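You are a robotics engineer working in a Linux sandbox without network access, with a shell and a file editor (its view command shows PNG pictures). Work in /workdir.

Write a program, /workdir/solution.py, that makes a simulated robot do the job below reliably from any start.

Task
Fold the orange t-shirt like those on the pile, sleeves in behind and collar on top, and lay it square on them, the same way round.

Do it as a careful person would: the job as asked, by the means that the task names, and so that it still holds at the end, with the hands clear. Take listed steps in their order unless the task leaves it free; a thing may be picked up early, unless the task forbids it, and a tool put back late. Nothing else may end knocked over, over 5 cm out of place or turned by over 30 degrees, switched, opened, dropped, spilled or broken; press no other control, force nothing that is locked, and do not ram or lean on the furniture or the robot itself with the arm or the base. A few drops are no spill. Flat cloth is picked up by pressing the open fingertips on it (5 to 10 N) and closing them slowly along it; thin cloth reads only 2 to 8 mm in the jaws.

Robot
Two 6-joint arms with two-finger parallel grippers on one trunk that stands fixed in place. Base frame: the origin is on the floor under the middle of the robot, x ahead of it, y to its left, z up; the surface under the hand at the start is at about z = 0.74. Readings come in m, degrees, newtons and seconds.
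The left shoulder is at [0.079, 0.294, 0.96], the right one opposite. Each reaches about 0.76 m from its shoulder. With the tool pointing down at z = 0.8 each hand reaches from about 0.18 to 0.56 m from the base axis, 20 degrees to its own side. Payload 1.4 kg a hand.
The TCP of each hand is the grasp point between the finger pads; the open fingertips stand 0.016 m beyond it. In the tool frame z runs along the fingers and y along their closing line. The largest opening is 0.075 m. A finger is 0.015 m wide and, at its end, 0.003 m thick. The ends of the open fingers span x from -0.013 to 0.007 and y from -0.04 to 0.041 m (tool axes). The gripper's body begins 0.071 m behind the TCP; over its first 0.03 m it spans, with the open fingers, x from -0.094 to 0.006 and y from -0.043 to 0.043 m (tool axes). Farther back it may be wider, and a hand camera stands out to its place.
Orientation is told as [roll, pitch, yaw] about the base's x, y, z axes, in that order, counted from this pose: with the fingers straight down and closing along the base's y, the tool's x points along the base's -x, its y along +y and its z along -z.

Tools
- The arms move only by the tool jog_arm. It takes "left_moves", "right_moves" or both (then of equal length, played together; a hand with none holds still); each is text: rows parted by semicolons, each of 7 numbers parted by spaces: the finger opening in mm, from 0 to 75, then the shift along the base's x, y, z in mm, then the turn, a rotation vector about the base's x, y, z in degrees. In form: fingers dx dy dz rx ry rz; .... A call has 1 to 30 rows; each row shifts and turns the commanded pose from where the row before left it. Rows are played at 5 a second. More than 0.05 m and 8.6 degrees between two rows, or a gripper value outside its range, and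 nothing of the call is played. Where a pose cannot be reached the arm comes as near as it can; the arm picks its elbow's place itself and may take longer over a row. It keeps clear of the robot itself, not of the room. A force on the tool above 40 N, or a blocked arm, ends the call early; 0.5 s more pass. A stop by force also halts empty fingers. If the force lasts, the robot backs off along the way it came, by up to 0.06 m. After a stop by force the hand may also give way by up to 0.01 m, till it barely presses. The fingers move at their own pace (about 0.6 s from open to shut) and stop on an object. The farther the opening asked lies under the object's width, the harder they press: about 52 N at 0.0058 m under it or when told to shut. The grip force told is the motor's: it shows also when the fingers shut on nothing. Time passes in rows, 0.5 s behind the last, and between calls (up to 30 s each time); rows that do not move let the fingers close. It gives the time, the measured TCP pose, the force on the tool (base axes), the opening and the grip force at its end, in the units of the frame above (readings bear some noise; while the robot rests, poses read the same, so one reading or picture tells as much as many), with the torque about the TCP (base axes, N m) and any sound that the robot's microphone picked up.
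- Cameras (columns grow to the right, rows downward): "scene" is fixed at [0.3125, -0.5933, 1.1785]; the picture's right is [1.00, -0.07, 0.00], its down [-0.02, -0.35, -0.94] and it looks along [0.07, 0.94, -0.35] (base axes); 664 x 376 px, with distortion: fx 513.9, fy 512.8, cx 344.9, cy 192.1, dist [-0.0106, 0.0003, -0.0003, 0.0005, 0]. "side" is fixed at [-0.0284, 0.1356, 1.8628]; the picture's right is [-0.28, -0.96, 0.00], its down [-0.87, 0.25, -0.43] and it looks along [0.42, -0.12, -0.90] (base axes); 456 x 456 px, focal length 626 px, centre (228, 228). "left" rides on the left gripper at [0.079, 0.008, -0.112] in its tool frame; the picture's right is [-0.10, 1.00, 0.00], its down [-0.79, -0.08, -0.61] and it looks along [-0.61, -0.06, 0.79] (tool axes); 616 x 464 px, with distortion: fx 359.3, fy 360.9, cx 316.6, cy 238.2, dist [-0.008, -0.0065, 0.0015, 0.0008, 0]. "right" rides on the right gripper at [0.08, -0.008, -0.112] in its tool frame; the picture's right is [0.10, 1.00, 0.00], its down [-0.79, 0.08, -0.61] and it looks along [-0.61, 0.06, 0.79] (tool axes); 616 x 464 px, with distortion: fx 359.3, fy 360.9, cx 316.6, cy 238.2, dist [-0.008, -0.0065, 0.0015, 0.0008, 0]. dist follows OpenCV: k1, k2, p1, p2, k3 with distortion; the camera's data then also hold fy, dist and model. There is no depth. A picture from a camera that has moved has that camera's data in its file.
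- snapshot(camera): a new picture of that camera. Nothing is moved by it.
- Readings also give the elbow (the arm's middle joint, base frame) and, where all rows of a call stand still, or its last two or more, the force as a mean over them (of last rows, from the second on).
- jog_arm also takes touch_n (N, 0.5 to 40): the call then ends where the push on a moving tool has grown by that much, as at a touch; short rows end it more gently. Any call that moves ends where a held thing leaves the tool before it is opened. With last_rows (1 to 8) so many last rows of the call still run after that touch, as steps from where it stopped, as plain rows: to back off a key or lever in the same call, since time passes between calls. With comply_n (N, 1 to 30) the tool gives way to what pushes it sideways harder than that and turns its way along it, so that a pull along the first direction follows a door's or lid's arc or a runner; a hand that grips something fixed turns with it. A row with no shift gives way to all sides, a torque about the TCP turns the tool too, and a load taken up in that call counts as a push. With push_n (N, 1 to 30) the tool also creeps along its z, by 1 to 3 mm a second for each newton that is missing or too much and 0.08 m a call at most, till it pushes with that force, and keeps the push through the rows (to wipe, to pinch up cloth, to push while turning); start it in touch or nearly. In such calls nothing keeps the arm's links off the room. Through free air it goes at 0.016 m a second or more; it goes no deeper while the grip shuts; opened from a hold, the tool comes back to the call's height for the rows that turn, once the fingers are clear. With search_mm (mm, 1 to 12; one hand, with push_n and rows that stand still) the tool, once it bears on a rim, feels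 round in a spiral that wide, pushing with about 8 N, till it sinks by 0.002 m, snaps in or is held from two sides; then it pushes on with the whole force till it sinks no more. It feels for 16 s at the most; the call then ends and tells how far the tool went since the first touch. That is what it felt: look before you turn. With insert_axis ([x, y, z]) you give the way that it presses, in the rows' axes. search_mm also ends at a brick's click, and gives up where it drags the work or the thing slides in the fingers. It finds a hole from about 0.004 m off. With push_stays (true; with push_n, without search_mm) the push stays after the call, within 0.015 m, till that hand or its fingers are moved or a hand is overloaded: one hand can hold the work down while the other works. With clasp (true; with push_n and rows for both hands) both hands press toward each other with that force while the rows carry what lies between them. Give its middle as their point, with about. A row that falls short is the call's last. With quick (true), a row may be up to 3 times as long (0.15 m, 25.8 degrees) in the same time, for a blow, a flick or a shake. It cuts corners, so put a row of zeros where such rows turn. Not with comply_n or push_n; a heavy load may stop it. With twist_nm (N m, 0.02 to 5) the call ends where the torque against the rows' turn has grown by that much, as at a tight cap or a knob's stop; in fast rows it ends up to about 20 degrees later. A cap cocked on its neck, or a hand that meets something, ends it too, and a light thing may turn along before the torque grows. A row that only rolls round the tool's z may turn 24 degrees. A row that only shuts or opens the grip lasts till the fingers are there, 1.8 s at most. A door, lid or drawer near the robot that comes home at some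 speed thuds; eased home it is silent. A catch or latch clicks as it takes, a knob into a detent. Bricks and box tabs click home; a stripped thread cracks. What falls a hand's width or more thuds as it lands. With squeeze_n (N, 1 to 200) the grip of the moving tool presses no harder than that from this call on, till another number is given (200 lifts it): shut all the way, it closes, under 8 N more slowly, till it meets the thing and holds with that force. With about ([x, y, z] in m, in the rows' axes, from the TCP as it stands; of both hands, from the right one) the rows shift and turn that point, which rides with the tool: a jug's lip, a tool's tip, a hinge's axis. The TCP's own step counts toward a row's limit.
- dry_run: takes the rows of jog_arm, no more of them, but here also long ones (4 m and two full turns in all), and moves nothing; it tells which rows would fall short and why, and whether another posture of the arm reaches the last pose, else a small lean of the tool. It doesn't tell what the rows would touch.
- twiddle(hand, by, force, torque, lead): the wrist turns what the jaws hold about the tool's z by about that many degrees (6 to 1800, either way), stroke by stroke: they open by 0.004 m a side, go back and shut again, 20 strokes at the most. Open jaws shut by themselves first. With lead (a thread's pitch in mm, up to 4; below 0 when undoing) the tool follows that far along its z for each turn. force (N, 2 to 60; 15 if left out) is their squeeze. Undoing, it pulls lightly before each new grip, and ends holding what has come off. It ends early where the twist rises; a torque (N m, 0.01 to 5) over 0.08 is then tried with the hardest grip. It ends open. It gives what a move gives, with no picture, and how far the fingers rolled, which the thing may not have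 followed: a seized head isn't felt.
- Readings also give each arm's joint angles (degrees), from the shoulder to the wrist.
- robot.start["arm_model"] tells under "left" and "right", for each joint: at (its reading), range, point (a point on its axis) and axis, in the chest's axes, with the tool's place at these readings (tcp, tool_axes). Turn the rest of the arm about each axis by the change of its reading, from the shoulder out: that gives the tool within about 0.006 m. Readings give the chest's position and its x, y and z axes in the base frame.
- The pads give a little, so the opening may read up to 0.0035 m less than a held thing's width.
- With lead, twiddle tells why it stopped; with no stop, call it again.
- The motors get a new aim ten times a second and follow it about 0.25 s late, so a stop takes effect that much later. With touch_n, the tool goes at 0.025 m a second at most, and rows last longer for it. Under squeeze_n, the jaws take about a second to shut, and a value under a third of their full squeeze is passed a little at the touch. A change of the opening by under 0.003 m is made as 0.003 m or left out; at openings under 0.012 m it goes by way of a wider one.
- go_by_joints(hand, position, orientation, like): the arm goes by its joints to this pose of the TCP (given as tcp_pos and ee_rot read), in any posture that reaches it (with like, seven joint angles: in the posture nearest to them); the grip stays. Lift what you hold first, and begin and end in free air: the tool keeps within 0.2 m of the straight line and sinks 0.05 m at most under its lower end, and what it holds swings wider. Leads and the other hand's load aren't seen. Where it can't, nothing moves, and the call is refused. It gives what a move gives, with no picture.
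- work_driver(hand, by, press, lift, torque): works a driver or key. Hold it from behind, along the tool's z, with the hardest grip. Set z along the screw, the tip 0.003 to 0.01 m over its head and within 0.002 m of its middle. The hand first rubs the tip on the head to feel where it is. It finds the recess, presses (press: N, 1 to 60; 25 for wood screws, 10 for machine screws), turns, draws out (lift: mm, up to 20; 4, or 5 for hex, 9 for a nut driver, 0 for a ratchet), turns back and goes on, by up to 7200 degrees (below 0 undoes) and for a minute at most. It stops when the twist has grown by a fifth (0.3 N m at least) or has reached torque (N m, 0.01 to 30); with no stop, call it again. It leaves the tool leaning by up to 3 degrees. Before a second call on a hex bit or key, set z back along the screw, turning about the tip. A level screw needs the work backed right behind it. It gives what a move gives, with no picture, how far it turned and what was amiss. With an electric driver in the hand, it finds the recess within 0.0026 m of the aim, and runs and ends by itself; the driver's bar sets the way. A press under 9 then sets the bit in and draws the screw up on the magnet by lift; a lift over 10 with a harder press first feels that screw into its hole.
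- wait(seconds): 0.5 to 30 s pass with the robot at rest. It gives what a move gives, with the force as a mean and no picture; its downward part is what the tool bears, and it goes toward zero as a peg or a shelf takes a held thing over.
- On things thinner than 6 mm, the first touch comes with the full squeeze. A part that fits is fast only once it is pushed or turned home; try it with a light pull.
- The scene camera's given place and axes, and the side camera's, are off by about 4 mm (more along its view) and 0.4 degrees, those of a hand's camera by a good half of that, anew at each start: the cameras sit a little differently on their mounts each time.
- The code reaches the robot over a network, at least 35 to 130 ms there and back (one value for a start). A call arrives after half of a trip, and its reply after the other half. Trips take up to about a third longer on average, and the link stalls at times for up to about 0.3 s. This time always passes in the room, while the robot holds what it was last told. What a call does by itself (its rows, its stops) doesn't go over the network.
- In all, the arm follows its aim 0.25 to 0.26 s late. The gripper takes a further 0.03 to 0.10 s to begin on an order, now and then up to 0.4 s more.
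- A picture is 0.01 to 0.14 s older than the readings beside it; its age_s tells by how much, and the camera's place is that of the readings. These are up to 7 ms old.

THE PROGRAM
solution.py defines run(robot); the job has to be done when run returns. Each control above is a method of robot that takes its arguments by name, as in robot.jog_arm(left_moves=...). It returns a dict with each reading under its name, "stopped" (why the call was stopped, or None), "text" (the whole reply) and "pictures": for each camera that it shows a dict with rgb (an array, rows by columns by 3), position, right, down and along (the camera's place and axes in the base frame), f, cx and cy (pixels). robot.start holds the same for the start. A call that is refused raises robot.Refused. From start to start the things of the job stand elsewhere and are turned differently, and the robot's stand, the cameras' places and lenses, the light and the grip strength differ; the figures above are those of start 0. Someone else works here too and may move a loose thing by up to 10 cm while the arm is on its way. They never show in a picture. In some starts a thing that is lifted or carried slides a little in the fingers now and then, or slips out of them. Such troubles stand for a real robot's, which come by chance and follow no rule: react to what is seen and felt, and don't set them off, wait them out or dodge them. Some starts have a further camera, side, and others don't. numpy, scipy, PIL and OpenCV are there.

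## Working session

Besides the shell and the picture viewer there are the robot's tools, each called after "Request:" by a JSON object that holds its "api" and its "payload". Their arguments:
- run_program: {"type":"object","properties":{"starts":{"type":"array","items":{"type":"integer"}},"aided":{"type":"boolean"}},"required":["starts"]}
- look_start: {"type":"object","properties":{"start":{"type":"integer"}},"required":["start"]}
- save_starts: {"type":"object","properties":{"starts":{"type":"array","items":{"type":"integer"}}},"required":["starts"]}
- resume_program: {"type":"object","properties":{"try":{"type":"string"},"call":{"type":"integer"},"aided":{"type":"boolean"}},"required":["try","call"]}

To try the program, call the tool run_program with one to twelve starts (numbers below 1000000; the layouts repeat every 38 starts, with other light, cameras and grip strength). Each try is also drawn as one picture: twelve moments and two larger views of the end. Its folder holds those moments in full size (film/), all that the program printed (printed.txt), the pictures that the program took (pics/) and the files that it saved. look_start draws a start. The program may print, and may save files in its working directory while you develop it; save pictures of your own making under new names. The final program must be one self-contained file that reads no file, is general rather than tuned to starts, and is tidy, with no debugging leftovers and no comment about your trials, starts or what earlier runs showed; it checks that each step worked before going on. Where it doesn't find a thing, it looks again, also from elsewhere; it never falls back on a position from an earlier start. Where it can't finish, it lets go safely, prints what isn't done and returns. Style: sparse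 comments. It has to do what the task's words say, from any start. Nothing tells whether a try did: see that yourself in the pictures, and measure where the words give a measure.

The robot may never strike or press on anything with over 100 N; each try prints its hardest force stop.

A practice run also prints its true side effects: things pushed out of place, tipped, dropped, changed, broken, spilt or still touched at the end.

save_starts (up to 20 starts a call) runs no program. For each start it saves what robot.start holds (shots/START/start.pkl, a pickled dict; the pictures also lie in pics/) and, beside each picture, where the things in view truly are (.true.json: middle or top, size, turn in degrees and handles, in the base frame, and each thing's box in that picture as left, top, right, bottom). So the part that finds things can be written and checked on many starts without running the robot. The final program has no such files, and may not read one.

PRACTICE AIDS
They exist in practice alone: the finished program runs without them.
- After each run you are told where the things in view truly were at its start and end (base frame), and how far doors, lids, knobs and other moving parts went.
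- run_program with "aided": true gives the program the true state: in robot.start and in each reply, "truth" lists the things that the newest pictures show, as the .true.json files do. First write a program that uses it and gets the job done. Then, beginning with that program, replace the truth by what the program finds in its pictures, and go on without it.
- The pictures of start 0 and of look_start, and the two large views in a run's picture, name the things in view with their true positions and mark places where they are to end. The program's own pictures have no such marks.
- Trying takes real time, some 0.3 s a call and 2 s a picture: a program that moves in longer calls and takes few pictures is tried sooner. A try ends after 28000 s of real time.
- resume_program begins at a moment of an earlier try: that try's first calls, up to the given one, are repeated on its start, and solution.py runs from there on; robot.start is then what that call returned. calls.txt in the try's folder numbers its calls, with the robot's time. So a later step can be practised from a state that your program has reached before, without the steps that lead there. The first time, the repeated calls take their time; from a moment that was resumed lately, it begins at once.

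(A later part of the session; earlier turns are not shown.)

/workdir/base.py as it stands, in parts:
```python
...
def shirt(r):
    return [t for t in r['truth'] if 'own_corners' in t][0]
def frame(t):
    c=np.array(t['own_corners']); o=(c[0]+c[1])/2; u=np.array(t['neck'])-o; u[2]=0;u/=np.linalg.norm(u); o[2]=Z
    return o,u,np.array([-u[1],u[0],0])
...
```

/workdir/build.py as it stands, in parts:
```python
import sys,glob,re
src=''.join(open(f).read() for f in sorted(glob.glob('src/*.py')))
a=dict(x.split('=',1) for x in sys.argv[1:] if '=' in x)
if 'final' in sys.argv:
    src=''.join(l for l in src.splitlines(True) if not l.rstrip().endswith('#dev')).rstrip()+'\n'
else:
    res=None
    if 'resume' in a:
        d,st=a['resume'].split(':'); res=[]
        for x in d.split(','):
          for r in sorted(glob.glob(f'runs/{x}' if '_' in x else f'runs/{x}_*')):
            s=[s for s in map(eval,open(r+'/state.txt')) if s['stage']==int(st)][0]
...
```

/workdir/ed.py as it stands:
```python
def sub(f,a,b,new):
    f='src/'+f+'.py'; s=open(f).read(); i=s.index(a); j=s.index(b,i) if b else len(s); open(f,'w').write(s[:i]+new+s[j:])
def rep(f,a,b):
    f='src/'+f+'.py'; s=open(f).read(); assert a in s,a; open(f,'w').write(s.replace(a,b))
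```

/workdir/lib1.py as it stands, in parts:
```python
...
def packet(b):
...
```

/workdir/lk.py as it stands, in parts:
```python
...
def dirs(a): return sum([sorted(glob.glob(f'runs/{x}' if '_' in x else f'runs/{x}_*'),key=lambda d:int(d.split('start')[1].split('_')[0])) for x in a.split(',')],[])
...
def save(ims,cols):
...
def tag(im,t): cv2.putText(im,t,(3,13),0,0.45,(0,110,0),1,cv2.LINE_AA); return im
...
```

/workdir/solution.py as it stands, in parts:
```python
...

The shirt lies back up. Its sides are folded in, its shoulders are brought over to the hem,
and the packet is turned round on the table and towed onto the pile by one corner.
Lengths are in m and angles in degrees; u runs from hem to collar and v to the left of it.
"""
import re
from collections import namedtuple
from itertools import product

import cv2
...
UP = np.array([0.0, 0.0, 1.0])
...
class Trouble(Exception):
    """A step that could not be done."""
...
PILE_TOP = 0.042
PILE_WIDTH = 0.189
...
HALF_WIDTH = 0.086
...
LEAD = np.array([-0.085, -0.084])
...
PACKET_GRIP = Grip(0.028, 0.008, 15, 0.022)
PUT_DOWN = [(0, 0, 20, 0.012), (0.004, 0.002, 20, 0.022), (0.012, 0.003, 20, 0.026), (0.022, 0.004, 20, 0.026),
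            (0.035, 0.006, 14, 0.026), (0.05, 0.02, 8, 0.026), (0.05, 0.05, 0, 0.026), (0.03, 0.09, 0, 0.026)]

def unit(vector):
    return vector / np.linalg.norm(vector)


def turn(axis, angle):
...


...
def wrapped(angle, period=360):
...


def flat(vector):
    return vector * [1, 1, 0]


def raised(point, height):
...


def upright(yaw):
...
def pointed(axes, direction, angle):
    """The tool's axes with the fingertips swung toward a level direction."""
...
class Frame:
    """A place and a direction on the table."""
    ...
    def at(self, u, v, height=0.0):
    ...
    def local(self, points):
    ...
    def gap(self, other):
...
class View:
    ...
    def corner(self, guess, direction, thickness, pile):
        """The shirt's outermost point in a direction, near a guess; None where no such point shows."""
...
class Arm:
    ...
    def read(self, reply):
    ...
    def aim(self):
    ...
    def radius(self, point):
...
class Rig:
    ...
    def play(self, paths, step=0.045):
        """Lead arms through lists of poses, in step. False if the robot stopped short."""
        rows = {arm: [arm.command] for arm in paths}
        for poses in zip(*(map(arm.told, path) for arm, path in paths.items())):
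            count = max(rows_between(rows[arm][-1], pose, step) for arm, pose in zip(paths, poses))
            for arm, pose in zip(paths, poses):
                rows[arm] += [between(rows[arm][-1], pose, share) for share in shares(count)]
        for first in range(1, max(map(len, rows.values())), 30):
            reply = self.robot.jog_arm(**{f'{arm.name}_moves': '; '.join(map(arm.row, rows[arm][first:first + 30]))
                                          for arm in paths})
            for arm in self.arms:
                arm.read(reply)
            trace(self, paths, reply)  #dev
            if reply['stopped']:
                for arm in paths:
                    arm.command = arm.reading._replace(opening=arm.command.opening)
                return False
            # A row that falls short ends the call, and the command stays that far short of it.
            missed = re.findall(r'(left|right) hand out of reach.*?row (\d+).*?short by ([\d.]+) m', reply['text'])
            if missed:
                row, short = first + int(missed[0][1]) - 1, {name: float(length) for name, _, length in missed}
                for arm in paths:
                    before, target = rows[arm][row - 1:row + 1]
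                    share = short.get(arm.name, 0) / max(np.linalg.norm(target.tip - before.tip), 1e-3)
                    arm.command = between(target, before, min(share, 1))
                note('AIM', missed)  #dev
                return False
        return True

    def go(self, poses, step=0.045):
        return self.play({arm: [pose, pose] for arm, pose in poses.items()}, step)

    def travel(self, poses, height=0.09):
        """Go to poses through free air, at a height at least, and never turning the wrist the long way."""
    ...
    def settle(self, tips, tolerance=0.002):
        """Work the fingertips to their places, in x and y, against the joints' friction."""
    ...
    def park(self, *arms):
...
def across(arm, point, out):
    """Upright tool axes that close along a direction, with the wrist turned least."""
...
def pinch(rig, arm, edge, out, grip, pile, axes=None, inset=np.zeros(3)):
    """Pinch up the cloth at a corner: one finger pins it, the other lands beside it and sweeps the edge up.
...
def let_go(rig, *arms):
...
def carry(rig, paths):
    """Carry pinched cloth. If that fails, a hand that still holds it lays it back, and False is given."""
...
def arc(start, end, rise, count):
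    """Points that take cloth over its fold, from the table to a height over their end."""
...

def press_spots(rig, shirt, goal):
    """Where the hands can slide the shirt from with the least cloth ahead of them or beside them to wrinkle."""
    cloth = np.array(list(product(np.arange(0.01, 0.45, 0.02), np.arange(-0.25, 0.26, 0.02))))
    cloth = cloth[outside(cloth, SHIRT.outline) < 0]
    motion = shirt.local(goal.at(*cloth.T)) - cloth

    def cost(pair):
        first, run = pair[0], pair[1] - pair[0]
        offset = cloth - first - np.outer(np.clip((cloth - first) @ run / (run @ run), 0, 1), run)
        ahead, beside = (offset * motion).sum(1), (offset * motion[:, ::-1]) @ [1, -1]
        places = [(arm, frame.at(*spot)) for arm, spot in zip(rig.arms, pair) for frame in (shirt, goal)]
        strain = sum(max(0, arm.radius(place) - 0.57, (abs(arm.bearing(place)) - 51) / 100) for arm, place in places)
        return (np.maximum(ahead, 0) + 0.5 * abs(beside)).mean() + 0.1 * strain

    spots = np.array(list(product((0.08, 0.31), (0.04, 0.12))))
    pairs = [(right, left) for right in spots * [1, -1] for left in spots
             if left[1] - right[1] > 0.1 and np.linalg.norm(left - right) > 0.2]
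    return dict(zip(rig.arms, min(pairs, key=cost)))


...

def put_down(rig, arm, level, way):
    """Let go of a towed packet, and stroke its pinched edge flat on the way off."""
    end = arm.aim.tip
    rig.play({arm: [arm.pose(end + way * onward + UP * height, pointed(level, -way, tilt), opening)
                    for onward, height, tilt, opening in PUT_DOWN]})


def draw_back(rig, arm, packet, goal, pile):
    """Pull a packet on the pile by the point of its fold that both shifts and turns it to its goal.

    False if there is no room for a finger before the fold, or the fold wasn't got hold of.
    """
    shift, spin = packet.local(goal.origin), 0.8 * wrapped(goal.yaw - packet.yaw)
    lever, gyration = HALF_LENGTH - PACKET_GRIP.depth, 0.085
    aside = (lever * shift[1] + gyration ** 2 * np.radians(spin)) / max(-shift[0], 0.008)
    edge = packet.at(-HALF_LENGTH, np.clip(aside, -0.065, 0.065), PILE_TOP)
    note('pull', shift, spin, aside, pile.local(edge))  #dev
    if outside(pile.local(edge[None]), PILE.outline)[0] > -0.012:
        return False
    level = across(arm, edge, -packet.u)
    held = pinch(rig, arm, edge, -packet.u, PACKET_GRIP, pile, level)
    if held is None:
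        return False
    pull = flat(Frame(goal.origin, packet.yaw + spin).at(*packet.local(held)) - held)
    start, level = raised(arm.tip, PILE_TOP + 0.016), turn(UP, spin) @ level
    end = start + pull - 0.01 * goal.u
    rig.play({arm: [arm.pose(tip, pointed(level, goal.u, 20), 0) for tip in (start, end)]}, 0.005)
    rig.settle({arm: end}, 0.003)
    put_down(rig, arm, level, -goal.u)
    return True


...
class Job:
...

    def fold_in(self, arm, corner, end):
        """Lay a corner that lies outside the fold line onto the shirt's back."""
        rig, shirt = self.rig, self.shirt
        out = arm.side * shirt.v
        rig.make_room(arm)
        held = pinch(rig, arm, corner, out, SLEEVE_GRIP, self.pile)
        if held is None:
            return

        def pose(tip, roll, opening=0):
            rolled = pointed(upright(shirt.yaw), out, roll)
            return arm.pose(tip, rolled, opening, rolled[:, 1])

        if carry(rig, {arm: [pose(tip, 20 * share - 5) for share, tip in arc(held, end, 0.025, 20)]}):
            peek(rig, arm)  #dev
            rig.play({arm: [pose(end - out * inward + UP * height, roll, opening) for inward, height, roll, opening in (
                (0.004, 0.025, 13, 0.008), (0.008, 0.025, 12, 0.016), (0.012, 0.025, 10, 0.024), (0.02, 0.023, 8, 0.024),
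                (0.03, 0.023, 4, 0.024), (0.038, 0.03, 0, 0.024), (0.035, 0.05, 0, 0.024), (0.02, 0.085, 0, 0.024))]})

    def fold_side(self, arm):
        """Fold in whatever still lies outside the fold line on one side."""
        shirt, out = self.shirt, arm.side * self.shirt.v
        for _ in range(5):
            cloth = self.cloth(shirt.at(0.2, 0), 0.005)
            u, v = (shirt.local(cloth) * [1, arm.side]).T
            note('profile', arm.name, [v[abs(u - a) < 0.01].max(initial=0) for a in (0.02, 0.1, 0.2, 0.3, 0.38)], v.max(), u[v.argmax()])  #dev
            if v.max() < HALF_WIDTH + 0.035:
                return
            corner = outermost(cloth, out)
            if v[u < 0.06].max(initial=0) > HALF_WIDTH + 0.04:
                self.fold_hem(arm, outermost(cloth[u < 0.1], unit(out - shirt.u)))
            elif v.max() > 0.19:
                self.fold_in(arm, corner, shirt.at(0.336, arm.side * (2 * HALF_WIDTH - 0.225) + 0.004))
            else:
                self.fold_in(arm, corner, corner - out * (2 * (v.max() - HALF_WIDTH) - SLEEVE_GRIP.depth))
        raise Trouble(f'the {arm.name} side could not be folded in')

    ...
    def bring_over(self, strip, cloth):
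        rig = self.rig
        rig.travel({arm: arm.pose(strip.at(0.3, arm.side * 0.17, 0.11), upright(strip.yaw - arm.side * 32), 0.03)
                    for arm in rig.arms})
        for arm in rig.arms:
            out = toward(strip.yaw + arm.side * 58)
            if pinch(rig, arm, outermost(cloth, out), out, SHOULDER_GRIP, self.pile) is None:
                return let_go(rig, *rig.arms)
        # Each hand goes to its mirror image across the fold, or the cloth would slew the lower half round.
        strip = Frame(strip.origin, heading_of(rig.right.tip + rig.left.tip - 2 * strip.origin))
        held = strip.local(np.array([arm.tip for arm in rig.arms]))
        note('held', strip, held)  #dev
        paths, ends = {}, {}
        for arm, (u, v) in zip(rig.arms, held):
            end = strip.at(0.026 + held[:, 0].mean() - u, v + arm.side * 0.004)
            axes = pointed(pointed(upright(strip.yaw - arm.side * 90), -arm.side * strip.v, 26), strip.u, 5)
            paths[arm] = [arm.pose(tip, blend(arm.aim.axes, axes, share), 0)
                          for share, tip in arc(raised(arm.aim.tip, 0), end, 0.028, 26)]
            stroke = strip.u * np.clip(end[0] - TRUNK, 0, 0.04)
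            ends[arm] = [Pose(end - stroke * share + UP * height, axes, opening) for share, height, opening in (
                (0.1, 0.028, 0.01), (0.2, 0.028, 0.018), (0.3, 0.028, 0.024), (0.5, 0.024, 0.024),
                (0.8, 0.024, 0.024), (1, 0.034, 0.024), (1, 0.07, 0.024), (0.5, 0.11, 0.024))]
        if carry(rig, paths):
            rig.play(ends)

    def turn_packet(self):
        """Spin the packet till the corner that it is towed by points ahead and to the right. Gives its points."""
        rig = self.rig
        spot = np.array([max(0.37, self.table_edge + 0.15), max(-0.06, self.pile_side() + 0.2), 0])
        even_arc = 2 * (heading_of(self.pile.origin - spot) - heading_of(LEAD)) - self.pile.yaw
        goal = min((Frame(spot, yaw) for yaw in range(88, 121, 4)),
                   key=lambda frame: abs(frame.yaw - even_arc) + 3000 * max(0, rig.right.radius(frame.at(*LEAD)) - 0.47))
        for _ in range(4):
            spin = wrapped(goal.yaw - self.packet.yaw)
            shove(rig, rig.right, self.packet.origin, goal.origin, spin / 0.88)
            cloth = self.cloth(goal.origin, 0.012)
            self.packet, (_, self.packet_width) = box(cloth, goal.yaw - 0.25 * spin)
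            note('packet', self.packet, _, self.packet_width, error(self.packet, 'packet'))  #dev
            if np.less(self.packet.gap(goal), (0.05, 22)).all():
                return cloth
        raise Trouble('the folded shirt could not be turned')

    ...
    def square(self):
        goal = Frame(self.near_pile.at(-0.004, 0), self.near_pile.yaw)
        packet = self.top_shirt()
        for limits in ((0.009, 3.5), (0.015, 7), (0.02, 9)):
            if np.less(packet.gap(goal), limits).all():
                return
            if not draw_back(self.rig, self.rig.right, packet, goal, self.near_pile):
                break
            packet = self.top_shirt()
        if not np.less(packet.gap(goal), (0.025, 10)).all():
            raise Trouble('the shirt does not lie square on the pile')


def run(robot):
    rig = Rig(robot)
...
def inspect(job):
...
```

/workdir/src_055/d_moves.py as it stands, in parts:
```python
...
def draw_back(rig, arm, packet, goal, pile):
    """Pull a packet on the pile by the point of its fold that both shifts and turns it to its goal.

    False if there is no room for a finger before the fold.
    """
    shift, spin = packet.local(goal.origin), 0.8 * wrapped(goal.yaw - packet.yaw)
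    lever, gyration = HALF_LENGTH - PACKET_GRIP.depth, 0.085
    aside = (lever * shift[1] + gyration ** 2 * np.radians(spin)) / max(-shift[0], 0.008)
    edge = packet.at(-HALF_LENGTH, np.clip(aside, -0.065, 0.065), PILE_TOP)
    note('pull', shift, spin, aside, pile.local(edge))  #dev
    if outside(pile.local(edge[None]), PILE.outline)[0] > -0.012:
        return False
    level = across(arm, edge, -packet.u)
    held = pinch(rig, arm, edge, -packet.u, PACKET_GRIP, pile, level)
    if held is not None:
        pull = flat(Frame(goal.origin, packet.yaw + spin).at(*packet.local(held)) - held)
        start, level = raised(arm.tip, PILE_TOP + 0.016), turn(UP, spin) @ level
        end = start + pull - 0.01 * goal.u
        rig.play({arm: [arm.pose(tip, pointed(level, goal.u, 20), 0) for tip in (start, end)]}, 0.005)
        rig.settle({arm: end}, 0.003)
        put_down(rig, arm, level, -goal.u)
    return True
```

View /workdir/tmp/s.png

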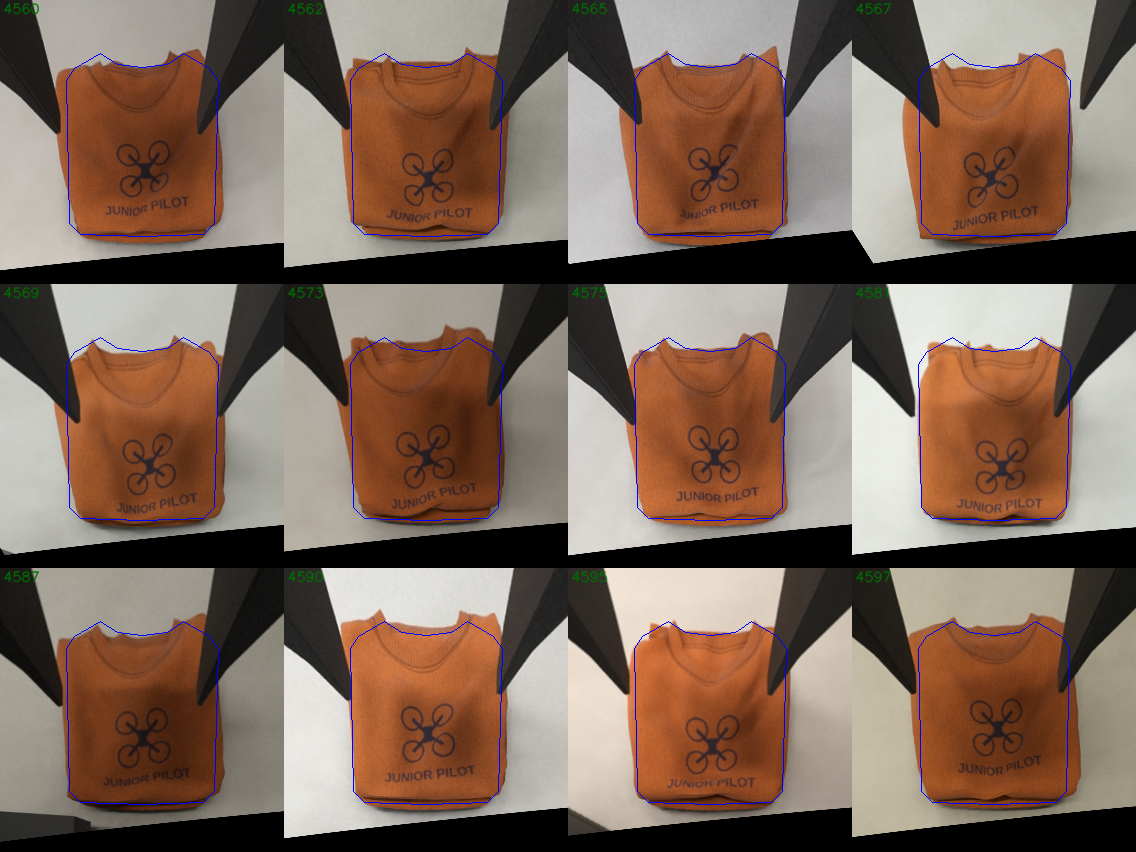

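```bash
cd /workdir; grep -B7 -A8 'MISS\|SLIP\|STOP' runs/056_start4569/log.txt runs/056_start4575/log.txt -h | cut -c1-200; grep -h '^# print' runs/056*/log.txt | head -30
```

```text
15 20.1 drag place_shirt r [0.545 -0.030 0.718] err [26  1 30] [  1 -23  31] F [-2 -4  3] w 0.069
15 20.1 drag place_shirt l [0.302 0.126 0.728] err [ 33 -12  16] [ -2  -9 -14] F [ 6  0 11] w 0.0704
16 21.1 settle drag r [0.527 -0.027 0.718] err [34  2 30] [  1 -25  32] F [7 1 6] w 0.0687
16 21.1 settle drag l [0.282 0.136 0.728] err [ 40 -18  16] [ -2 -11 -14] F [ 5 -1 11] w 0.0704
17 22.1 settle drag r [0.521 -0.027 0.718] err [37  4 30] [  1 -25  32] F [7 3 6] w 0.0687
17 22.1 settle drag l [0.270 0.141 0.728] err [ 47 -22  16] [ -2 -12 -14] F [ 6 -3 12] w 0.0704
18 22.9 settle drag l [0.264 0.144 0.728] err [ 53 -25  16] [ -2 -12 -14] F [ 5 -2 13] w 0.0704
# STOP ["left hand out of reach, approached as far as the arm canrow 1 (row 1: the arm would meet the robot's body; short by 0.007 m and 0.0 degrees)"] None
# AIM [[left 1 0.007]]
19 24.9 ease_off drag r [0.558 -0.023 0.808] err [  2   1 -10] [  2 -22  32] F [7 4 0] w 0.069
19 24.9 ease_off drag l [0.317 0.119 0.804] err [  1   0 -10] [  0  -3 -14] F [ 0  0 -2] w 0.0704
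20 27.9 travel survey r [0.360 -0.214 0.930] err [ 2  6 -5] [ 7  2 79] F [4 2 1] w 0.0
20 27.9 travel survey l [0.460 0.226 0.930] err [ 0 -2  3] [  4  -1 -82] F [-6  1 -2] w 0.0
# shirt <0.244 -0.007 4.0> 0.978 [[-8.338 1.293 -3.036] [3.202 0.687 -2.140]] err [-1.3 -5.2 -0.1]
# STAGE 1 call 22 {'centre': [0.473, 0.015, 0.742], 'corners': [[0.231, 0.163, 0.742], [0.259, -0.167, 0.742], [0.605, -0.227, 0.742], [0.57, 0.271, 0.742]], 'top_z': 0.747, 'own_corners': [[0.259, -0
23 30.9 travel park l [0.320 0.360 0.930] err [ 1 -1 -1] [  2  -1 -33] F [3 0 2] w 0.0
--
110 156.3 go pinch l [0.653 0.074 0.766] err [ 4  4 15] [ -4 -40 -28] F [0 0 2] w 0.0304
111 157.1 settle pinch l [0.649 0.070 0.766] err [2 7 7] [ -5 -40 -27] F [2 0 1] w 0.0304
112 157.9 settle pinch l [0.650 0.068 0.766] err [0 6 7] [ -5 -40 -27] F [-6  3  2] w 0.0304
113 158.7 settle pinch l [0.652 0.068 0.766] err [-1  5  7] [ -5 -40 -27] F [-8  3  2] w 0.0304
114 159.5 settle pinch l [0.653 0.069 0.766] err [1 4 9] [ -5 -40 -27] F [-10   3   0] w 0.0304
115 162.3 go pinch l [0.647 0.073 0.719] err [13 -3 31] [ -5 -43 -28] F [2 0 4] w 0.0304
117 164.8 pinch bring_over l [0.640 0.059 0.718] err [21  2 32] [ -4 -44 -28] F [1 1 3] w 0.0016
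# MISS
118 166.2 pinch bring_over l [0.647 0.073 0.760] err [ 6 -5 -8] [ -5 -42 -27] F [ 2 -3 -1] w 0.0328
119 167.6 travel pinch l [0.652 0.073 0.790] err [-2  2 -9] [ -3 -38 -27] F [-4  1 -1] w 0.0356
# corner left [0.657 0.083 0.740] [0.656 0.080 0.740]
121 168.9 go pinch l [0.650 0.070 0.765] err [ 3  2 16] [ -2 -39 -28] F [-2  1  1] w 0.0356
122 169.7 settle pinch l [0.647 0.068 0.765] err [ 3  2 10] [ -2 -39 -28] F [2 0 2] w 0.0356
123 172.5 go pinch l [0.641 0.071 0.718] err [13 -4 32] [ -2 -42 -28] F [0 0 5] w 0.0356
125 175.2 pinch bring_over l [0.633 0.056 0.718] err [22  2 32] [ -1 -43 -28] F [ 4 -1  4] w 0.0024
126 176.0 pinch bring_over l [0.642 0.054 0.740] err [11  3 15] [ -2 -41 -28] F [-9  3  2] w 0.0024
# print 0.327 [0.024 -0.003] -6.000 0.190
# print 0.302 [-0.004 -0.001] 2.000 0.191
# print 0.342 [0.027 -0.002] -6.000 0.197
# print 0.234 [-0.001 0.001] -1.000 0.195
# print 0.350 [0.035 -0.009] -3.500 0.192
# print 0.307 [-0.005 0.004] 2.000 0.192
# print 0.376 [0.026 -0.015] -8.000 0.195
# print 0.248 [-0.008 0.006] 3.500 0.196
# print 0.363 [0.021 -0.003] -0.500 0.195
# print 0.096 [-0.009 -0.004] -2.000 0.193
# print 0.348 [0.026 -0.001] -9.500 0.190
# print 0.233 [-0.000 0.002] 4.500 0.188
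# print 0.341 [0.021 0.006] -4.000 0.182
# print 0.282 [-0.003 0.001] 0.000 0.184
# print 0.321 [0.022 0.001] -2.500 0.188
# print 0.201 [-0.006 -0.001] 0.000 0.184
# print 0.370 [0.022 -0.008] -2.000 0.195
# print 0.220 [-0.008 -0.002] 1.500 0.192
# print 0.336 [0.021 -0.011] -6.500 0.191
# print 0.318 [-0.003 -0.003] 0.000 0.187
# print 0.367 [0.018 -0.005] 0.500 0.193
# print 0.245 [-0.003 0.000] -1.500 0.192
# print 0.351 [0.029 -0.004] -3.000 0.202
# print 0.289 [-0.001 -0.003] 0.500 0.202
```

```bash
cd /workdir; cp -r src src_056; cat > e1.py <<'E'
from ed import *
rep('d_moves','0.8 * wrapped(goal.yaw - packet.yaw)','0.6 * wrapped(goal.yaw - packet.yaw)')
rep('a_geom','''The shirt lies back up. Its sides are folded in, its shoulders are brought over to the hem,
and the packet is turned round on the table and towed onto the pile by one corner.
''','''The shirt lies back up. It is slid within reach, its sides are folded in and its shoulders are brought over
to the hem. The packet is turned round on the table, towed onto the pile by a corner and pulled square by its fold.
''')
rep('a_geom','from collections import namedtuple\n','from collections import namedtuple\nfrom contextlib import suppress\n')
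rep('e_job','''        let_go(rig, *rig.arms)
    inspect(job)  #dev
    rig.park(*rig.arms)''','''        with suppress(robot.Refused):
            let_go(rig, *rig.arms)
    inspect(job)  #dev
    with suppress(Trouble, robot.Refused):
        rig.park(*rig.arms)
''')
E
python3 e1.py; python3 build.py final; awk 'length>120{print FILENAME": "FNR": "length": "$0}' solution.py; wc -l solution.py; python3 -m pyflakes solution.py 2>&1 | head; grep -n 'note(\|peek(\|trace(\|keep(\|open(' solution.py; python3 - <<'E'
import re
s=open('/workdir/solution.py').read()
for n in set(re.findall(r'def (\w+)',s)+re.findall(r'^([A-Z_]+) =',s,re.M)):
    if len(re.findall(r'\b'+n+r'\b',s))<2: print('unused',n)
E
```

```text
solution.py: 208: 123:         return raised(found + sight * np.clip((guess - found) @ sight / (sight @ sight), -thickness / 2, thickness / 2), 0)
solution.py: 541: 123:         self.travel({arm: arm.pose(raised(middle, 0.19) + arm.side * np.array([0.05, 0.22, 0]), upright(-arm.side * 82), 0)
solution.py: 859: 121:                 (0.004, 0.025, 13, 0.008), (0.008, 0.025, 12, 0.016), (0.012, 0.025, 10, 0.024), (0.02, 0.023, 8, 0.024),
solution.py: 944: 121:                    key=lambda frame: abs(frame.yaw - even_arc) + 3000 * max(0, rig.right.radius(frame.at(*LEAD)) - 0.47))
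1038 solution.py
python3.13: No module named pyflakes
```

```bash
cd /workdir; cat > e1.py <<'E'
from ed import *
rep('b_vis','''        return raised(found + sight * np.clip((guess - found) @ sight / (sight @ sight), -thickness / 2, thickness / 2), 0)
''','''        height = np.clip((guess - found) @ sight / (sight @ sight), -thickness / 2, thickness / 2)
        return raised(found + sight * height, 0)
''')
rep('c_arm','''        self.travel({arm: arm.pose(raised(middle, 0.19) + arm.side * np.array([0.05, 0.22, 0]), upright(-arm.side * 82), 0)
                     for arm in self.arms})
''','''        above, aside = raised(middle, 0.19), np.array([0.05, 0.22, 0])
        self.travel({arm: arm.pose(above + arm.side * aside, upright(-arm.side * 82), 0) for arm in self.arms})
''')
sub('a_geom','PUT_DOWN = [','\n\ndef unit(','''
# Ways off the cloth that stroke its pinched edge flat: onward, height, lean, opening.
HEM_RELEASE = [(0, 0.018, 22, 0.024), (0, 0.018, 22, 0.024), (0.008, 0.019, 22, 0.024), (0.016, 0.02, 22, 0.024),
               (0.025, 0.021, 22, 0.024), (0.025, 0.045, 16, 0.024), (0.025, 0.07, 10, 0.024)]
SLEEVE_RELEASE = [(0.004, 0.025, 13, 0.008), (0.008, 0.025, 12, 0.016), (0.012, 0.025, 10, 0.024),
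                  (0.02, 0.023, 8, 0.024), (0.03, 0.023, 4, 0.024), (0.038, 0.03, 0, 0.024),
                  (0.035, 0.05, 0, 0.024), (0.02, 0.085, 0, 0.024)]
PACKET_RELEASE = [(0, 0, 20, 0.012), (0.004, 0.002, 20, 0.022), (0.012, 0.003, 20, 0.026), (0.022, 0.004, 20, 0.026),
                  (0.035, 0.006, 14, 0.026), (0.05, 0.02, 8, 0.026), (0.05, 0.05, 0, 0.026), (0.03, 0.09, 0, 0.026)]
''')
sub('d_moves','def put_down(','def draw_back(','''def put_down(rig, arm, axes, way):
    end = arm.aim.tip
    rig.play({arm: [arm.pose(end + way * onward + UP * height, pointed(axes, -way, lean), opening)
                    for onward, height, lean, opening in PACKET_RELEASE]})


''')
sub('d_moves','    level = across(arm, edge, -packet.u)','    return True\n\n\n' ,'''    held = pinch(rig, arm, edge, -packet.u, PACKET_GRIP, pile)
    if held is None:
        return False
    pull = flat(Frame(goal.origin, packet.yaw + spin).at(*packet.local(held)) - held)
    start, axes = raised(arm.tip, PILE_TOP + 0.016), turn(UP, spin) @ across(arm, edge, -packet.u)
    end = start + pull - 0.01 * goal.u
    rig.play({arm: [arm.pose(tip, pointed(axes, goal.u, 20), 0) for tip in (start, end)]}, 0.005)
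    rig.settle({arm: end}, 0.003)
    put_down(rig, arm, axes, -goal.u)
''')
rep('d_moves','def press_spots(','''def lay_in(rig, arm, held, end, out, axes, lean, rise, count, release):
    """Carry a pinched corner inward over its fold, leaning the hand as it goes, and let go of it there."""
    def pose(tip, angle, opening=0):
        leaned = pointed(axes, out, angle)
        return arm.pose(tip, leaned, opening, leaned[:, 1])

    if carry(rig, {arm: [pose(tip, (lean + 5) * share - 5) for share, tip in arc(held, end, rise, count)]}):
        rig.play({arm: [pose(end - out * onward + UP * height, angle, opening)
                        for onward, height, angle, opening in release]})


def press_spots(''')
sub('e_job','        if held is None:\n            return False\n        end = shirt.at(0.018','    def fold_in(','''        if held is not None:
            end = shirt.at(0.018, arm.side * (2 * HALF_WIDTH - 0.138))
            lay_in(rig, arm, held, end, out, axes, lean=22, count=12, release=HEM_RELEASE)
        return held is not None

''')
sub('e_job','        if held is None:\n            return\n\n        def pose(tip, roll','    def fold_side(','''        if held is not None:
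            lay_in(rig, arm, held, end, out, upright(shirt.yaw), lean=15, count=20, release=SLEEVE_RELEASE)

''')
rep('d_moves','axes, lean, rise, count, release):','axes, lean, count, release):')
rep('d_moves','''    if carry(rig, {arm: [pose(tip, (lean + 5) * share - 5) for share, tip in arc(held, end, rise, count)]}):
''','''    rise = release[0][1]
    if carry(rig, {arm: [pose(tip, (lean + 5) * share - 5) for share, tip in arc(held, end, rise, count)]}):
''')
rep('e_job','''        goal = min((Frame(spot, yaw) for yaw in range(88, 121, 4)),
                   key=lambda frame: abs(frame.yaw - even_arc) + 3000 * max(0, rig.right.radius(frame.at(*LEAD)) - 0.47))
''','''
        def cost(frame):
            return abs(frame.yaw - even_arc) + 3000 * max(0, rig.right.radius(frame.at(*LEAD)) - 0.47)

        goal = min((Frame(spot, yaw) for yaw in range(88, 121, 4)), key=cost)
''')
rep('e_job','''        if not np.less(packet.gap(goal), (0.025, 10)).all():
            raise Trouble('the shirt does not lie square on the pile')
''','''        if not np.less(packet.gap(goal), (0.025, 10)).all():
            raise Trouble('the shirt does not lie square on the pile')
        if abs(self.packet_width - PILE_WIDTH) > 0.025:
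            raise Trouble('the folded shirt is not as wide as those on the pile')
''')
E
python3 e1.py; python3 build.py final; awk 'length>120{print FILENAME": "FNR": "length": "$0}' solution.py; sed -n '/^def draw_back/,/^class Job/p;/def fold_hem/,/def fold_side(/p' solution.py | head -90
```

```text
def draw_back(rig, arm, packet, goal, pile):
    """Pull a packet on the pile by the point of its fold that both shifts and turns it to its goal.

    False if there is no room for a finger before the fold, or the fold wasn't got hold of.
    """
    shift, spin = packet.local(goal.origin), 0.6 * wrapped(goal.yaw - packet.yaw)
    lever, gyration = HALF_LENGTH - PACKET_GRIP.depth, 0.085
    aside = (lever * shift[1] + gyration ** 2 * np.radians(spin)) / max(-shift[0], 0.008)
    edge = packet.at(-HALF_LENGTH, np.clip(aside, -0.065, 0.065), PILE_TOP)
    if outside(pile.local(edge[None]), PILE.outline)[0] > -0.012:
        return False
    held = pinch(rig, arm, edge, -packet.u, PACKET_GRIP, pile)
    if held is None:
        return False
    pull = flat(Frame(goal.origin, packet.yaw + spin).at(*packet.local(held)) - held)
    start, axes = raised(arm.tip, PILE_TOP + 0.016), turn(UP, spin) @ across(arm, edge, -packet.u)
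    end = start + pull - 0.01 * goal.u
    rig.play({arm: [arm.pose(tip, pointed(axes, goal.u, 20), 0) for tip in (start, end)]}, 0.005)
    rig.settle({arm: end}, 0.003)
    put_down(rig, arm, axes, -goal.u)
    return True


def course(arm, packet, goal):
    """The way of a hand that tows a packet by its point LEAD from the table onto the pile.

    The packet follows like a cart with its axle behind the hand, the nearer the higher the hand is.
    Gives the hand's places and headings, and where the point would come to lie if it were dropped.
    """
    first, last = (toward(frame.yaw + heading_of(LEAD)) for frame in (packet, goal))
    start, end = packet.at(*LEAD) - TRAIL * first, goal.at(*LEAD) - (TRAIL + 0.03) * last
    share = np.linspace(0, 1, 44)[:, None]

    def plan(onward, back):
        axle = ((1 - share)**3 * start + 3 * share * (1 - share)**2 * (start + onward * first)
                + 3 * share**2 * (1 - share) * (end - back * last) + share**3 * end)
        axle = np.vstack([axle, end + np.outer(shares(6) * 0.03, last)])
        ways = np.gradient(axle, axis=0)
        steps = np.linalg.norm(ways, axis=1)
        ways, run = ways / steps[:, None], np.cumsum(steps) - steps[0]
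        stages = [0, 0.05, 0.12, run[-1] - 0.07, run[-1] - 0.02, run[-1]]
        heights = np.interp(run, stages, [0, 0.08, TOW_HEIGHT, TOW_HEIGHT, PILE_TOP + 0.05, PILE_TOP + 0.016])
        places = axle + ways * np.interp(run, stages, TRAIL - np.array([0, 0.025, 0.064, 0.06, 0.02, 0]))[:, None]
        curvature = np.linalg.norm(np.gradient(ways, axis=0), axis=1) / steps * (1 + 0.5 * run / run[-1])
        cost = curvature.max() + 60 * max(0, arm.radius(places).max() - 0.57)
        return cost, places + np.outer(heights, UP), ways, axle + TRAIL * ways

    handles = np.arange(0.06, 0.33, 0.02)
    return min((plan(onward, back) for onward in handles for back in handles), key=lambda choice: choice[0])[1:]


class Job:
    def fold_hem(self, arm, corner=None):
        """Lay a corner of the hem onto the shirt's back. False if that corner wasn't got hold of."""
        rig, shirt = self.rig, self.shirt
        corner = shirt.at(*SHIRT.outline[1] * [1, arm.side]) if corner is None else corner
        out, axes = arm.side * shirt.v, pointed(upright(shirt.yaw), -shirt.u, 8)
        rig.make_room(arm)
        held = pinch(rig, arm, corner, out, HEM_GRIP, self.pile, axes, 0.018 * shirt.u)
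        if held is not None:
            end = shirt.at(0.018, arm.side * (2 * HALF_WIDTH - 0.138))
            lay_in(rig, arm, held, end, out, axes, lean=22, count=12, release=HEM_RELEASE)
        return held is not None

    def fold_in(self, arm, corner, end):
        """Lay a corner that lies outside the fold line onto the shirt's back."""
        rig, shirt = self.rig, self.shirt
        out = arm.side * shirt.v
        rig.make_room(arm)
        held = pinch(rig, arm, corner, out, SLEEVE_GRIP, self.pile)
        if held is not None:
            lay_in(rig, arm, held, end, out, upright(shirt.yaw), lean=15, count=20, release=SLEEVE_RELEASE)

    def fold_side(self, arm):
```

```bash
cd /workdir; cp -r src src_057; cp solution.py final_057.py
```

```text
(no output)
```

Request:
{"api": "run_program", "payload": {"starts": [7601,7603,7604,7606,7608,7610,7611,7612,7614,7616,7617,7618]}}

```text
start 7601: the program ran to its end; ended at 267 s after 156 calls; force stops 0; side effects: none; picture: runs/057_start7601/film.png
truly, at the start (base frame, m): orange t-shirt middle [0.514, 0.113, 0.742], its own corners (two of the hem, then the upper outer ends) [[0.315, -0.091, 0.742], [0.257, 0.237, 0.742], [0.584, 0.381, 0.743], [0.671, -0.116, 0.743]], the middle of its top edge [0.714, 0.148, 0.742], 100% lying open; folded orange t-shirt middle [0.421, -0.3, 0.771], turned -105.0 degrees; folded orange t-shirt middle [0.431, -0.3, 0.75], turned -108.0 degrees
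truly, at the end (base frame, m): orange t-shirt middle [0.419, -0.301, 0.794], its own corners (two of the hem, then the upper outer ends) [[0.514, -0.334, 0.794], [0.496, -0.341, 0.792], [0.456, -0.252, 0.793], [0.436, -0.353, 0.795]], the middle of its top edge [0.524, -0.325, 0.795], 26% lying open; folded orange t-shirt middle [0.423, -0.3, 0.771], turned -105.0 degrees; folded orange t-shirt middle [0.432, -0.3, 0.75], turned -107.0 degrees

start 7603: the program ran to its end; ended at 252 s after 159 calls; force stops 0; side effects: none; picture: runs/057_start7603/film.png
truly, at the start (base frame, m): orange t-shirt middle [0.431, -0.034, 0.742], its own corners (two of the hem, then the upper outer ends) [[0.189, -0.185, 0.742], [0.211, 0.147, 0.742], [0.563, 0.21, 0.743], [0.528, -0.294, 0.743]], the middle of its top edge [0.633, -0.048, 0.742], 100% lying open; folded orange t-shirt middle [0.403, -0.506, 0.771], turned -88.0 degrees; folded orange t-shirt middle [0.413, -0.502, 0.75], turned -91.0 degrees
truly, at the end (base frame, m): orange t-shirt middle [0.405, -0.506, 0.793], its own corners (two of the hem, then the upper outer ends) [[0.497, -0.491, 0.795], [0.492, -0.526, 0.791], [0.427, -0.5, 0.787], [0.443, -0.542, 0.795]], the middle of its top edge [0.515, -0.5, 0.787], 27% lying open; folded orange t-shirt middle [0.404, -0.506, 0.771], turned -88.0 degrees; folded orange t-shirt middle [0.414, -0.502, 0.75], turned -91.0 degrees

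start 7604: the program ran to its end; ended at 254 s after 148 calls; force stops 0; side effects: none; picture: runs/057_start7604/film.png
truly, at the start (base frame, m): orange t-shirt middle [0.538, -0.001, 0.742], its own corners (two of the hem, then the upper outer ends) [[0.315, -0.179, 0.742], [0.299, 0.154, 0.742], [0.641, 0.256, 0.743], [0.665, -0.248, 0.743]], the middle of its top edge [0.741, 0.008, 0.742], 100% lying open; folded orange t-shirt middle [0.453, -0.438, 0.771], turned -91.0 degrees; folded orange t-shirt middle [0.463, -0.436, 0.75], turned -93.0 degrees
truly, at the end (base frame, m): orange t-shirt middle [0.454, -0.438, 0.793], its own corners (two of the hem, then the upper outer ends) [[0.551, -0.432, 0.79], [0.544, -0.474, 0.79], [0.465, -0.495, 0.791], [0.48, -0.441, 0.787]], the middle of its top edge [0.561, -0.436, 0.793], 29% lying open; folded orange t-shirt middle [0.456, -0.438, 0.771], turned -91.0 degrees; folded orange t-shirt middle [0.465, -0.436, 0.75], turned -93.0 degrees

start 7606: the program ran to its end; ended at 255 s after 148 calls; force stops 0; side effects: none; picture: runs/057_start7606/film.png
truly, at the start (base frame, m): orange t-shirt middle [0.546, -0.097, 0.742], its own corners (two of the hem, then the upper outer ends) [[0.371, -0.323, 0.742], [0.277, -0.003, 0.742], [0.584, 0.177, 0.743], [0.728, -0.307, 0.743]], the middle of its top edge [0.74, -0.04, 0.742], 100% lying open; folded orange t-shirt middle [0.511, -0.57, 0.771], turned -114.0 degrees; folded orange t-shirt middle [0.52, -0.565, 0.75], turned -116.0 degrees
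truly, at the end (base frame, m): orange t-shirt middle [0.499, -0.569, 0.794], its own corners (two of the hem, then the upper outer ends) [[0.608, -0.605, 0.795], [0.593, -0.608, 0.792], [0.472, -0.615, 0.79], [0.518, -0.614, 0.806]], the middle of its top edge [0.589, -0.607, 0.797], 27% lying open; folded orange t-shirt middle [0.512, -0.571, 0.771], turned -113.0 degrees; folded orange t-shirt middle [0.52, -0.565, 0.75], turned -116.0 degrees

start 7608: the program ran to its end; ended at 272 s after 157 calls; force stops 0; side effects: none; picture: runs/057_start7608/film.png
truly, at the start (base frame, m): orange t-shirt middle [0.487, 0.027, 0.742], its own corners (two of the hem, then the upper outer ends) [[0.33, -0.211, 0.742], [0.211, 0.1, 0.742], [0.503, 0.303, 0.743], [0.684, -0.167, 0.743]], the middle of its top edge [0.676, 0.1, 0.742], 100% lying open; folded orange t-shirt middle [0.48, -0.455, 0.771], turned -118.0 degrees; folded orange t-shirt middle [0.489, -0.451, 0.75], turned -121.0 degrees
truly, at the end (base frame, m): orange t-shirt middle [0.477, -0.449, 0.795], its own corners (two of the hem, then the upper outer ends) [[0.594, -0.484, 0.791], [0.569, -0.502, 0.792], [0.53, -0.447, 0.788], [0.484, -0.495, 0.797]], the middle of its top edge [0.533, -0.514, 0.791], 29% lying open; folded orange t-shirt middle [0.48, -0.457, 0.771], turned -118.0 degrees; folded orange t-shirt middle [0.49, -0.453, 0.75], turned -120.0 degrees

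start 7610: the program ran to its end; ended at 262 s after 150 calls; force stops 0; side effects: none; picture: runs/057_start7610/film.png
truly, at the start (base frame, m): orange t-shirt middle [0.503, -0.06, 0.742], its own corners (two of the hem, then the upper outer ends) [[0.246, -0.184, 0.742], [0.304, 0.144, 0.742], [0.66, 0.169, 0.743], [0.572, -0.329, 0.743]], the middle of its top edge [0.703, -0.095, 0.742], 100% lying open; folded orange t-shirt middle [0.492, -0.498, 0.771], turned -66.0 degrees; folded orange t-shirt middle [0.499, -0.492, 0.75], turned -68.0 degrees
truly, at the end (base frame, m): orange t-shirt middle [0.497, -0.497, 0.794], its own corners (two of the hem, then the upper outer ends) [[0.569, -0.448, 0.79], [0.587, -0.475, 0.791], [0.525, -0.494, 0.787], [0.545, -0.514, 0.795]], the middle of its top edge [0.589, -0.44, 0.786], 27% lying open; folded orange t-shirt middle [0.493, -0.499, 0.771], turned -66.0 degrees; folded orange t-shirt middle [0.5, -0.492, 0.75], turned -68.0 degrees

start 7611: the program ran to its end; ended at 252 s after 146 calls; force stops 0; side effects: none; picture: runs/057_start7611/film.png
truly, at the start (base frame, m): orange t-shirt middle [0.531, 0.111, 0.742], its own corners (two of the hem, then the upper outer ends) [[0.354, -0.113, 0.742], [0.263, 0.207, 0.742], [0.572, 0.385, 0.743], [0.71, -0.1, 0.743]], the middle of its top edge [0.726, 0.167, 0.742], 100% lying open; folded orange t-shirt middle [0.474, -0.379, 0.771], turned -112.0 degrees
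truly, at the end (base frame, m): orange t-shirt middle [0.479, -0.384, 0.794], its own corners (two of the hem, then the upper outer ends) [[0.574, -0.403, 0.79], [0.562, -0.429, 0.791], [0.499, -0.362, 0.787], [0.497, -0.429, 0.795]], the middle of its top edge [0.58, -0.418, 0.79], 27% lying open; folded orange t-shirt middle [0.476, -0.381, 0.771], turned -112.0 degrees; folded orange t-shirt middle [0.485, -0.376, 0.75], turned -114.0 degrees

start 7612: the program ran to its end; ended at 258 s after 149 calls; force stops 0; side effects: none; picture: runs/057_start7612/film.png
truly, at the start (base frame, m): orange t-shirt middle [0.483, -0.022, 0.742], its own corners (two of the hem, then the upper outer ends) [[0.258, -0.197, 0.742], [0.245, 0.135, 0.742], [0.588, 0.235, 0.743], [0.606, -0.269, 0.741]], the middle of its top edge [0.686, -0.014, 0.742], 100% lying open; folded orange t-shirt middle [0.491, -0.496, 0.771], turned -88.0 degrees; folded orange t-shirt middle [0.501, -0.49, 0.75], turned -90.0 degrees
truly, at the end (base frame, m): orange t-shirt middle [0.489, -0.499, 0.794], its own corners (two of the hem, then the upper outer ends) [[0.595, -0.492, 0.797], [0.592, -0.519, 0.792], [0.494, -0.483, 0.791], [0.523, -0.553, 0.803]], the middle of its top edge [0.593, -0.489, 0.8], 25% lying open; folded orange t-shirt middle [0.492, -0.497, 0.771], turned -88.0 degrees; folded orange t-shirt middle [0.502, -0.491, 0.75], turned -90.0 degrees

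start 7614: the program ran to its end; ended at 258 s after 147 calls; force stops 0; side effects: none; picture: runs/057_start7614/film.png
truly, at the start (base frame, m): orange t-shirt middle [0.456, -0.115, 0.742], its own corners (two of the hem, then the upper outer ends) [[0.226, -0.283, 0.742], [0.223, 0.05, 0.742], [0.569, 0.138, 0.743], [0.573, -0.366, 0.743]], the middle of its top edge [0.659, -0.114, 0.742], 100% lying open; folded orange t-shirt middle [0.435, -0.554, 0.771], turned -66.0 degrees; folded orange t-shirt middle [0.442, -0.547, 0.75], turned -69.0 degrees
truly, at the end (base frame, m): orange t-shirt middle [0.434, -0.555, 0.793], its own corners (two of the hem, then the upper outer ends) [[0.511, -0.489, 0.796], [0.529, -0.522, 0.79], [0.464, -0.543, 0.788], [0.447, -0.562, 0.792]], the middle of its top edge [0.529, -0.511, 0.79], 29% lying open; folded orange t-shirt middle [0.436, -0.555, 0.771], turned -66.0 degrees; folded orange t-shirt middle [0.443, -0.547, 0.75], turned -69.0 degrees

start 7616: the program ran to its end; ended at 266 s after 154 calls; force stops 0; side effects: none; picture: runs/057_start7616/film.png
truly, at the start (base frame, m): orange t-shirt middle [0.466, 0.088, 0.742], its own corners (two of the hem, then the upper outer ends) [[0.206, -0.03, 0.742], [0.271, 0.297, 0.742], [0.628, 0.313, 0.743], [0.529, -0.182, 0.743]], the middle of its top edge [0.665, 0.048, 0.742], 100% lying open; folded orange t-shirt middle [0.415, -0.417, 0.771], turned -88.0 degrees
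truly, at the end (base frame, m): orange t-shirt middle [0.405, -0.414, 0.794], its own corners (two of the hem, then the upper outer ends) [[0.506, -0.393, 0.792], [0.505, -0.421, 0.791], [0.422, -0.343, 0.791], [0.44, -0.47, 0.795]], the middle of its top edge [0.511, -0.406, 0.79], 25% lying open; folded orange t-shirt middle [0.416, -0.418, 0.771], turned -88.0 degrees

start 7617: the program ran to its end; ended at 257 s after 164 calls; force stops 0; side effects: none; picture: runs/057_start7617/film.png
truly, at the start (base frame, m): orange t-shirt middle [0.425, 0.001, 0.742], its own corners (two of the hem, then the upper outer ends) [[0.191, -0.162, 0.742], [0.197, 0.171, 0.742], [0.544, 0.251, 0.743], [0.536, -0.253, 0.743]], the middle of its top edge [0.628, -0.003, 0.742], 100% lying open; folded orange t-shirt middle [0.493, -0.475, 0.771], turned -63.0 degrees; folded orange t-shirt middle [0.499, -0.47, 0.75], turned -66.0 degrees
truly, at the end (base frame, m): orange t-shirt middle [0.492, -0.474, 0.793], its own corners (two of the hem, then the upper outer ends) [[0.565, -0.419, 0.79], [0.577, -0.454, 0.79], [0.518, -0.469, 0.786], [0.525, -0.479, 0.801]], the middle of its top edge [0.588, -0.416, 0.786], 30% lying open; folded orange t-shirt middle [0.494, -0.475, 0.771], turned -63.0 degrees; folded orange t-shirt middle [0.501, -0.47, 0.75], turned -66.0 degrees

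start 7618: the program ran to its end; ended at 260 s after 146 calls; force stops 0; side effects: none; picture: runs/057_start7618/film.png
truly, at the start (base frame, m): orange t-shirt middle [0.534, -0.068, 0.742], its own corners (two of the hem, then the upper outer ends) [[0.303, -0.236, 0.742], [0.302, 0.097, 0.742], [0.648, 0.185, 0.743], [0.65, -0.32, 0.743]], the middle of its top edge [0.737, -0.067, 0.742], 100% lying open; folded orange t-shirt middle [0.45, -0.458, 0.771], turned -93.0 degrees; folded orange t-shirt middle [0.46, -0.458, 0.75], turned -95.0 degrees
truly, at the end (base frame, m): orange t-shirt middle [0.446, -0.46, 0.793], its own corners (two of the hem, then the upper outer ends) [[0.545, -0.446, 0.79], [0.541, -0.487, 0.79], [0.434, -0.478, 0.792], [0.478, -0.501, 0.798]], the middle of its top edge [0.551, -0.462, 0.789], 27% lying open; folded orange t-shirt middle [0.451, -0.458, 0.771], turned -93.0 degrees; folded orange t-shirt middle [0.461, -0.458, 0.75], turned -95.0 degrees
```

```bash
cd /workdir; ls runs/057_start7608; cat > fin.py <<'E'
# last hand picture of each final-build run
import sys,glob,cv2,numpy as np
from lk import dirs,save,tag
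ims=[]; i=int(sys.argv[2]) if len(sys.argv)>2 else -1
for d in dirs(sys.argv[1]):
    f=sorted(glob.glob(d+'/pics/*_right.png'))[i]; im=cv2.imread(f)[::-1,::-1][130:464,130:500]
    ims.append(tag(np.ascontiguousarray(im),d[14:]))
save(ims,4)
E
python3 fin.py 057
```

```text
calls.txt
film
film.png
pics
printed.txt
solution.py
```

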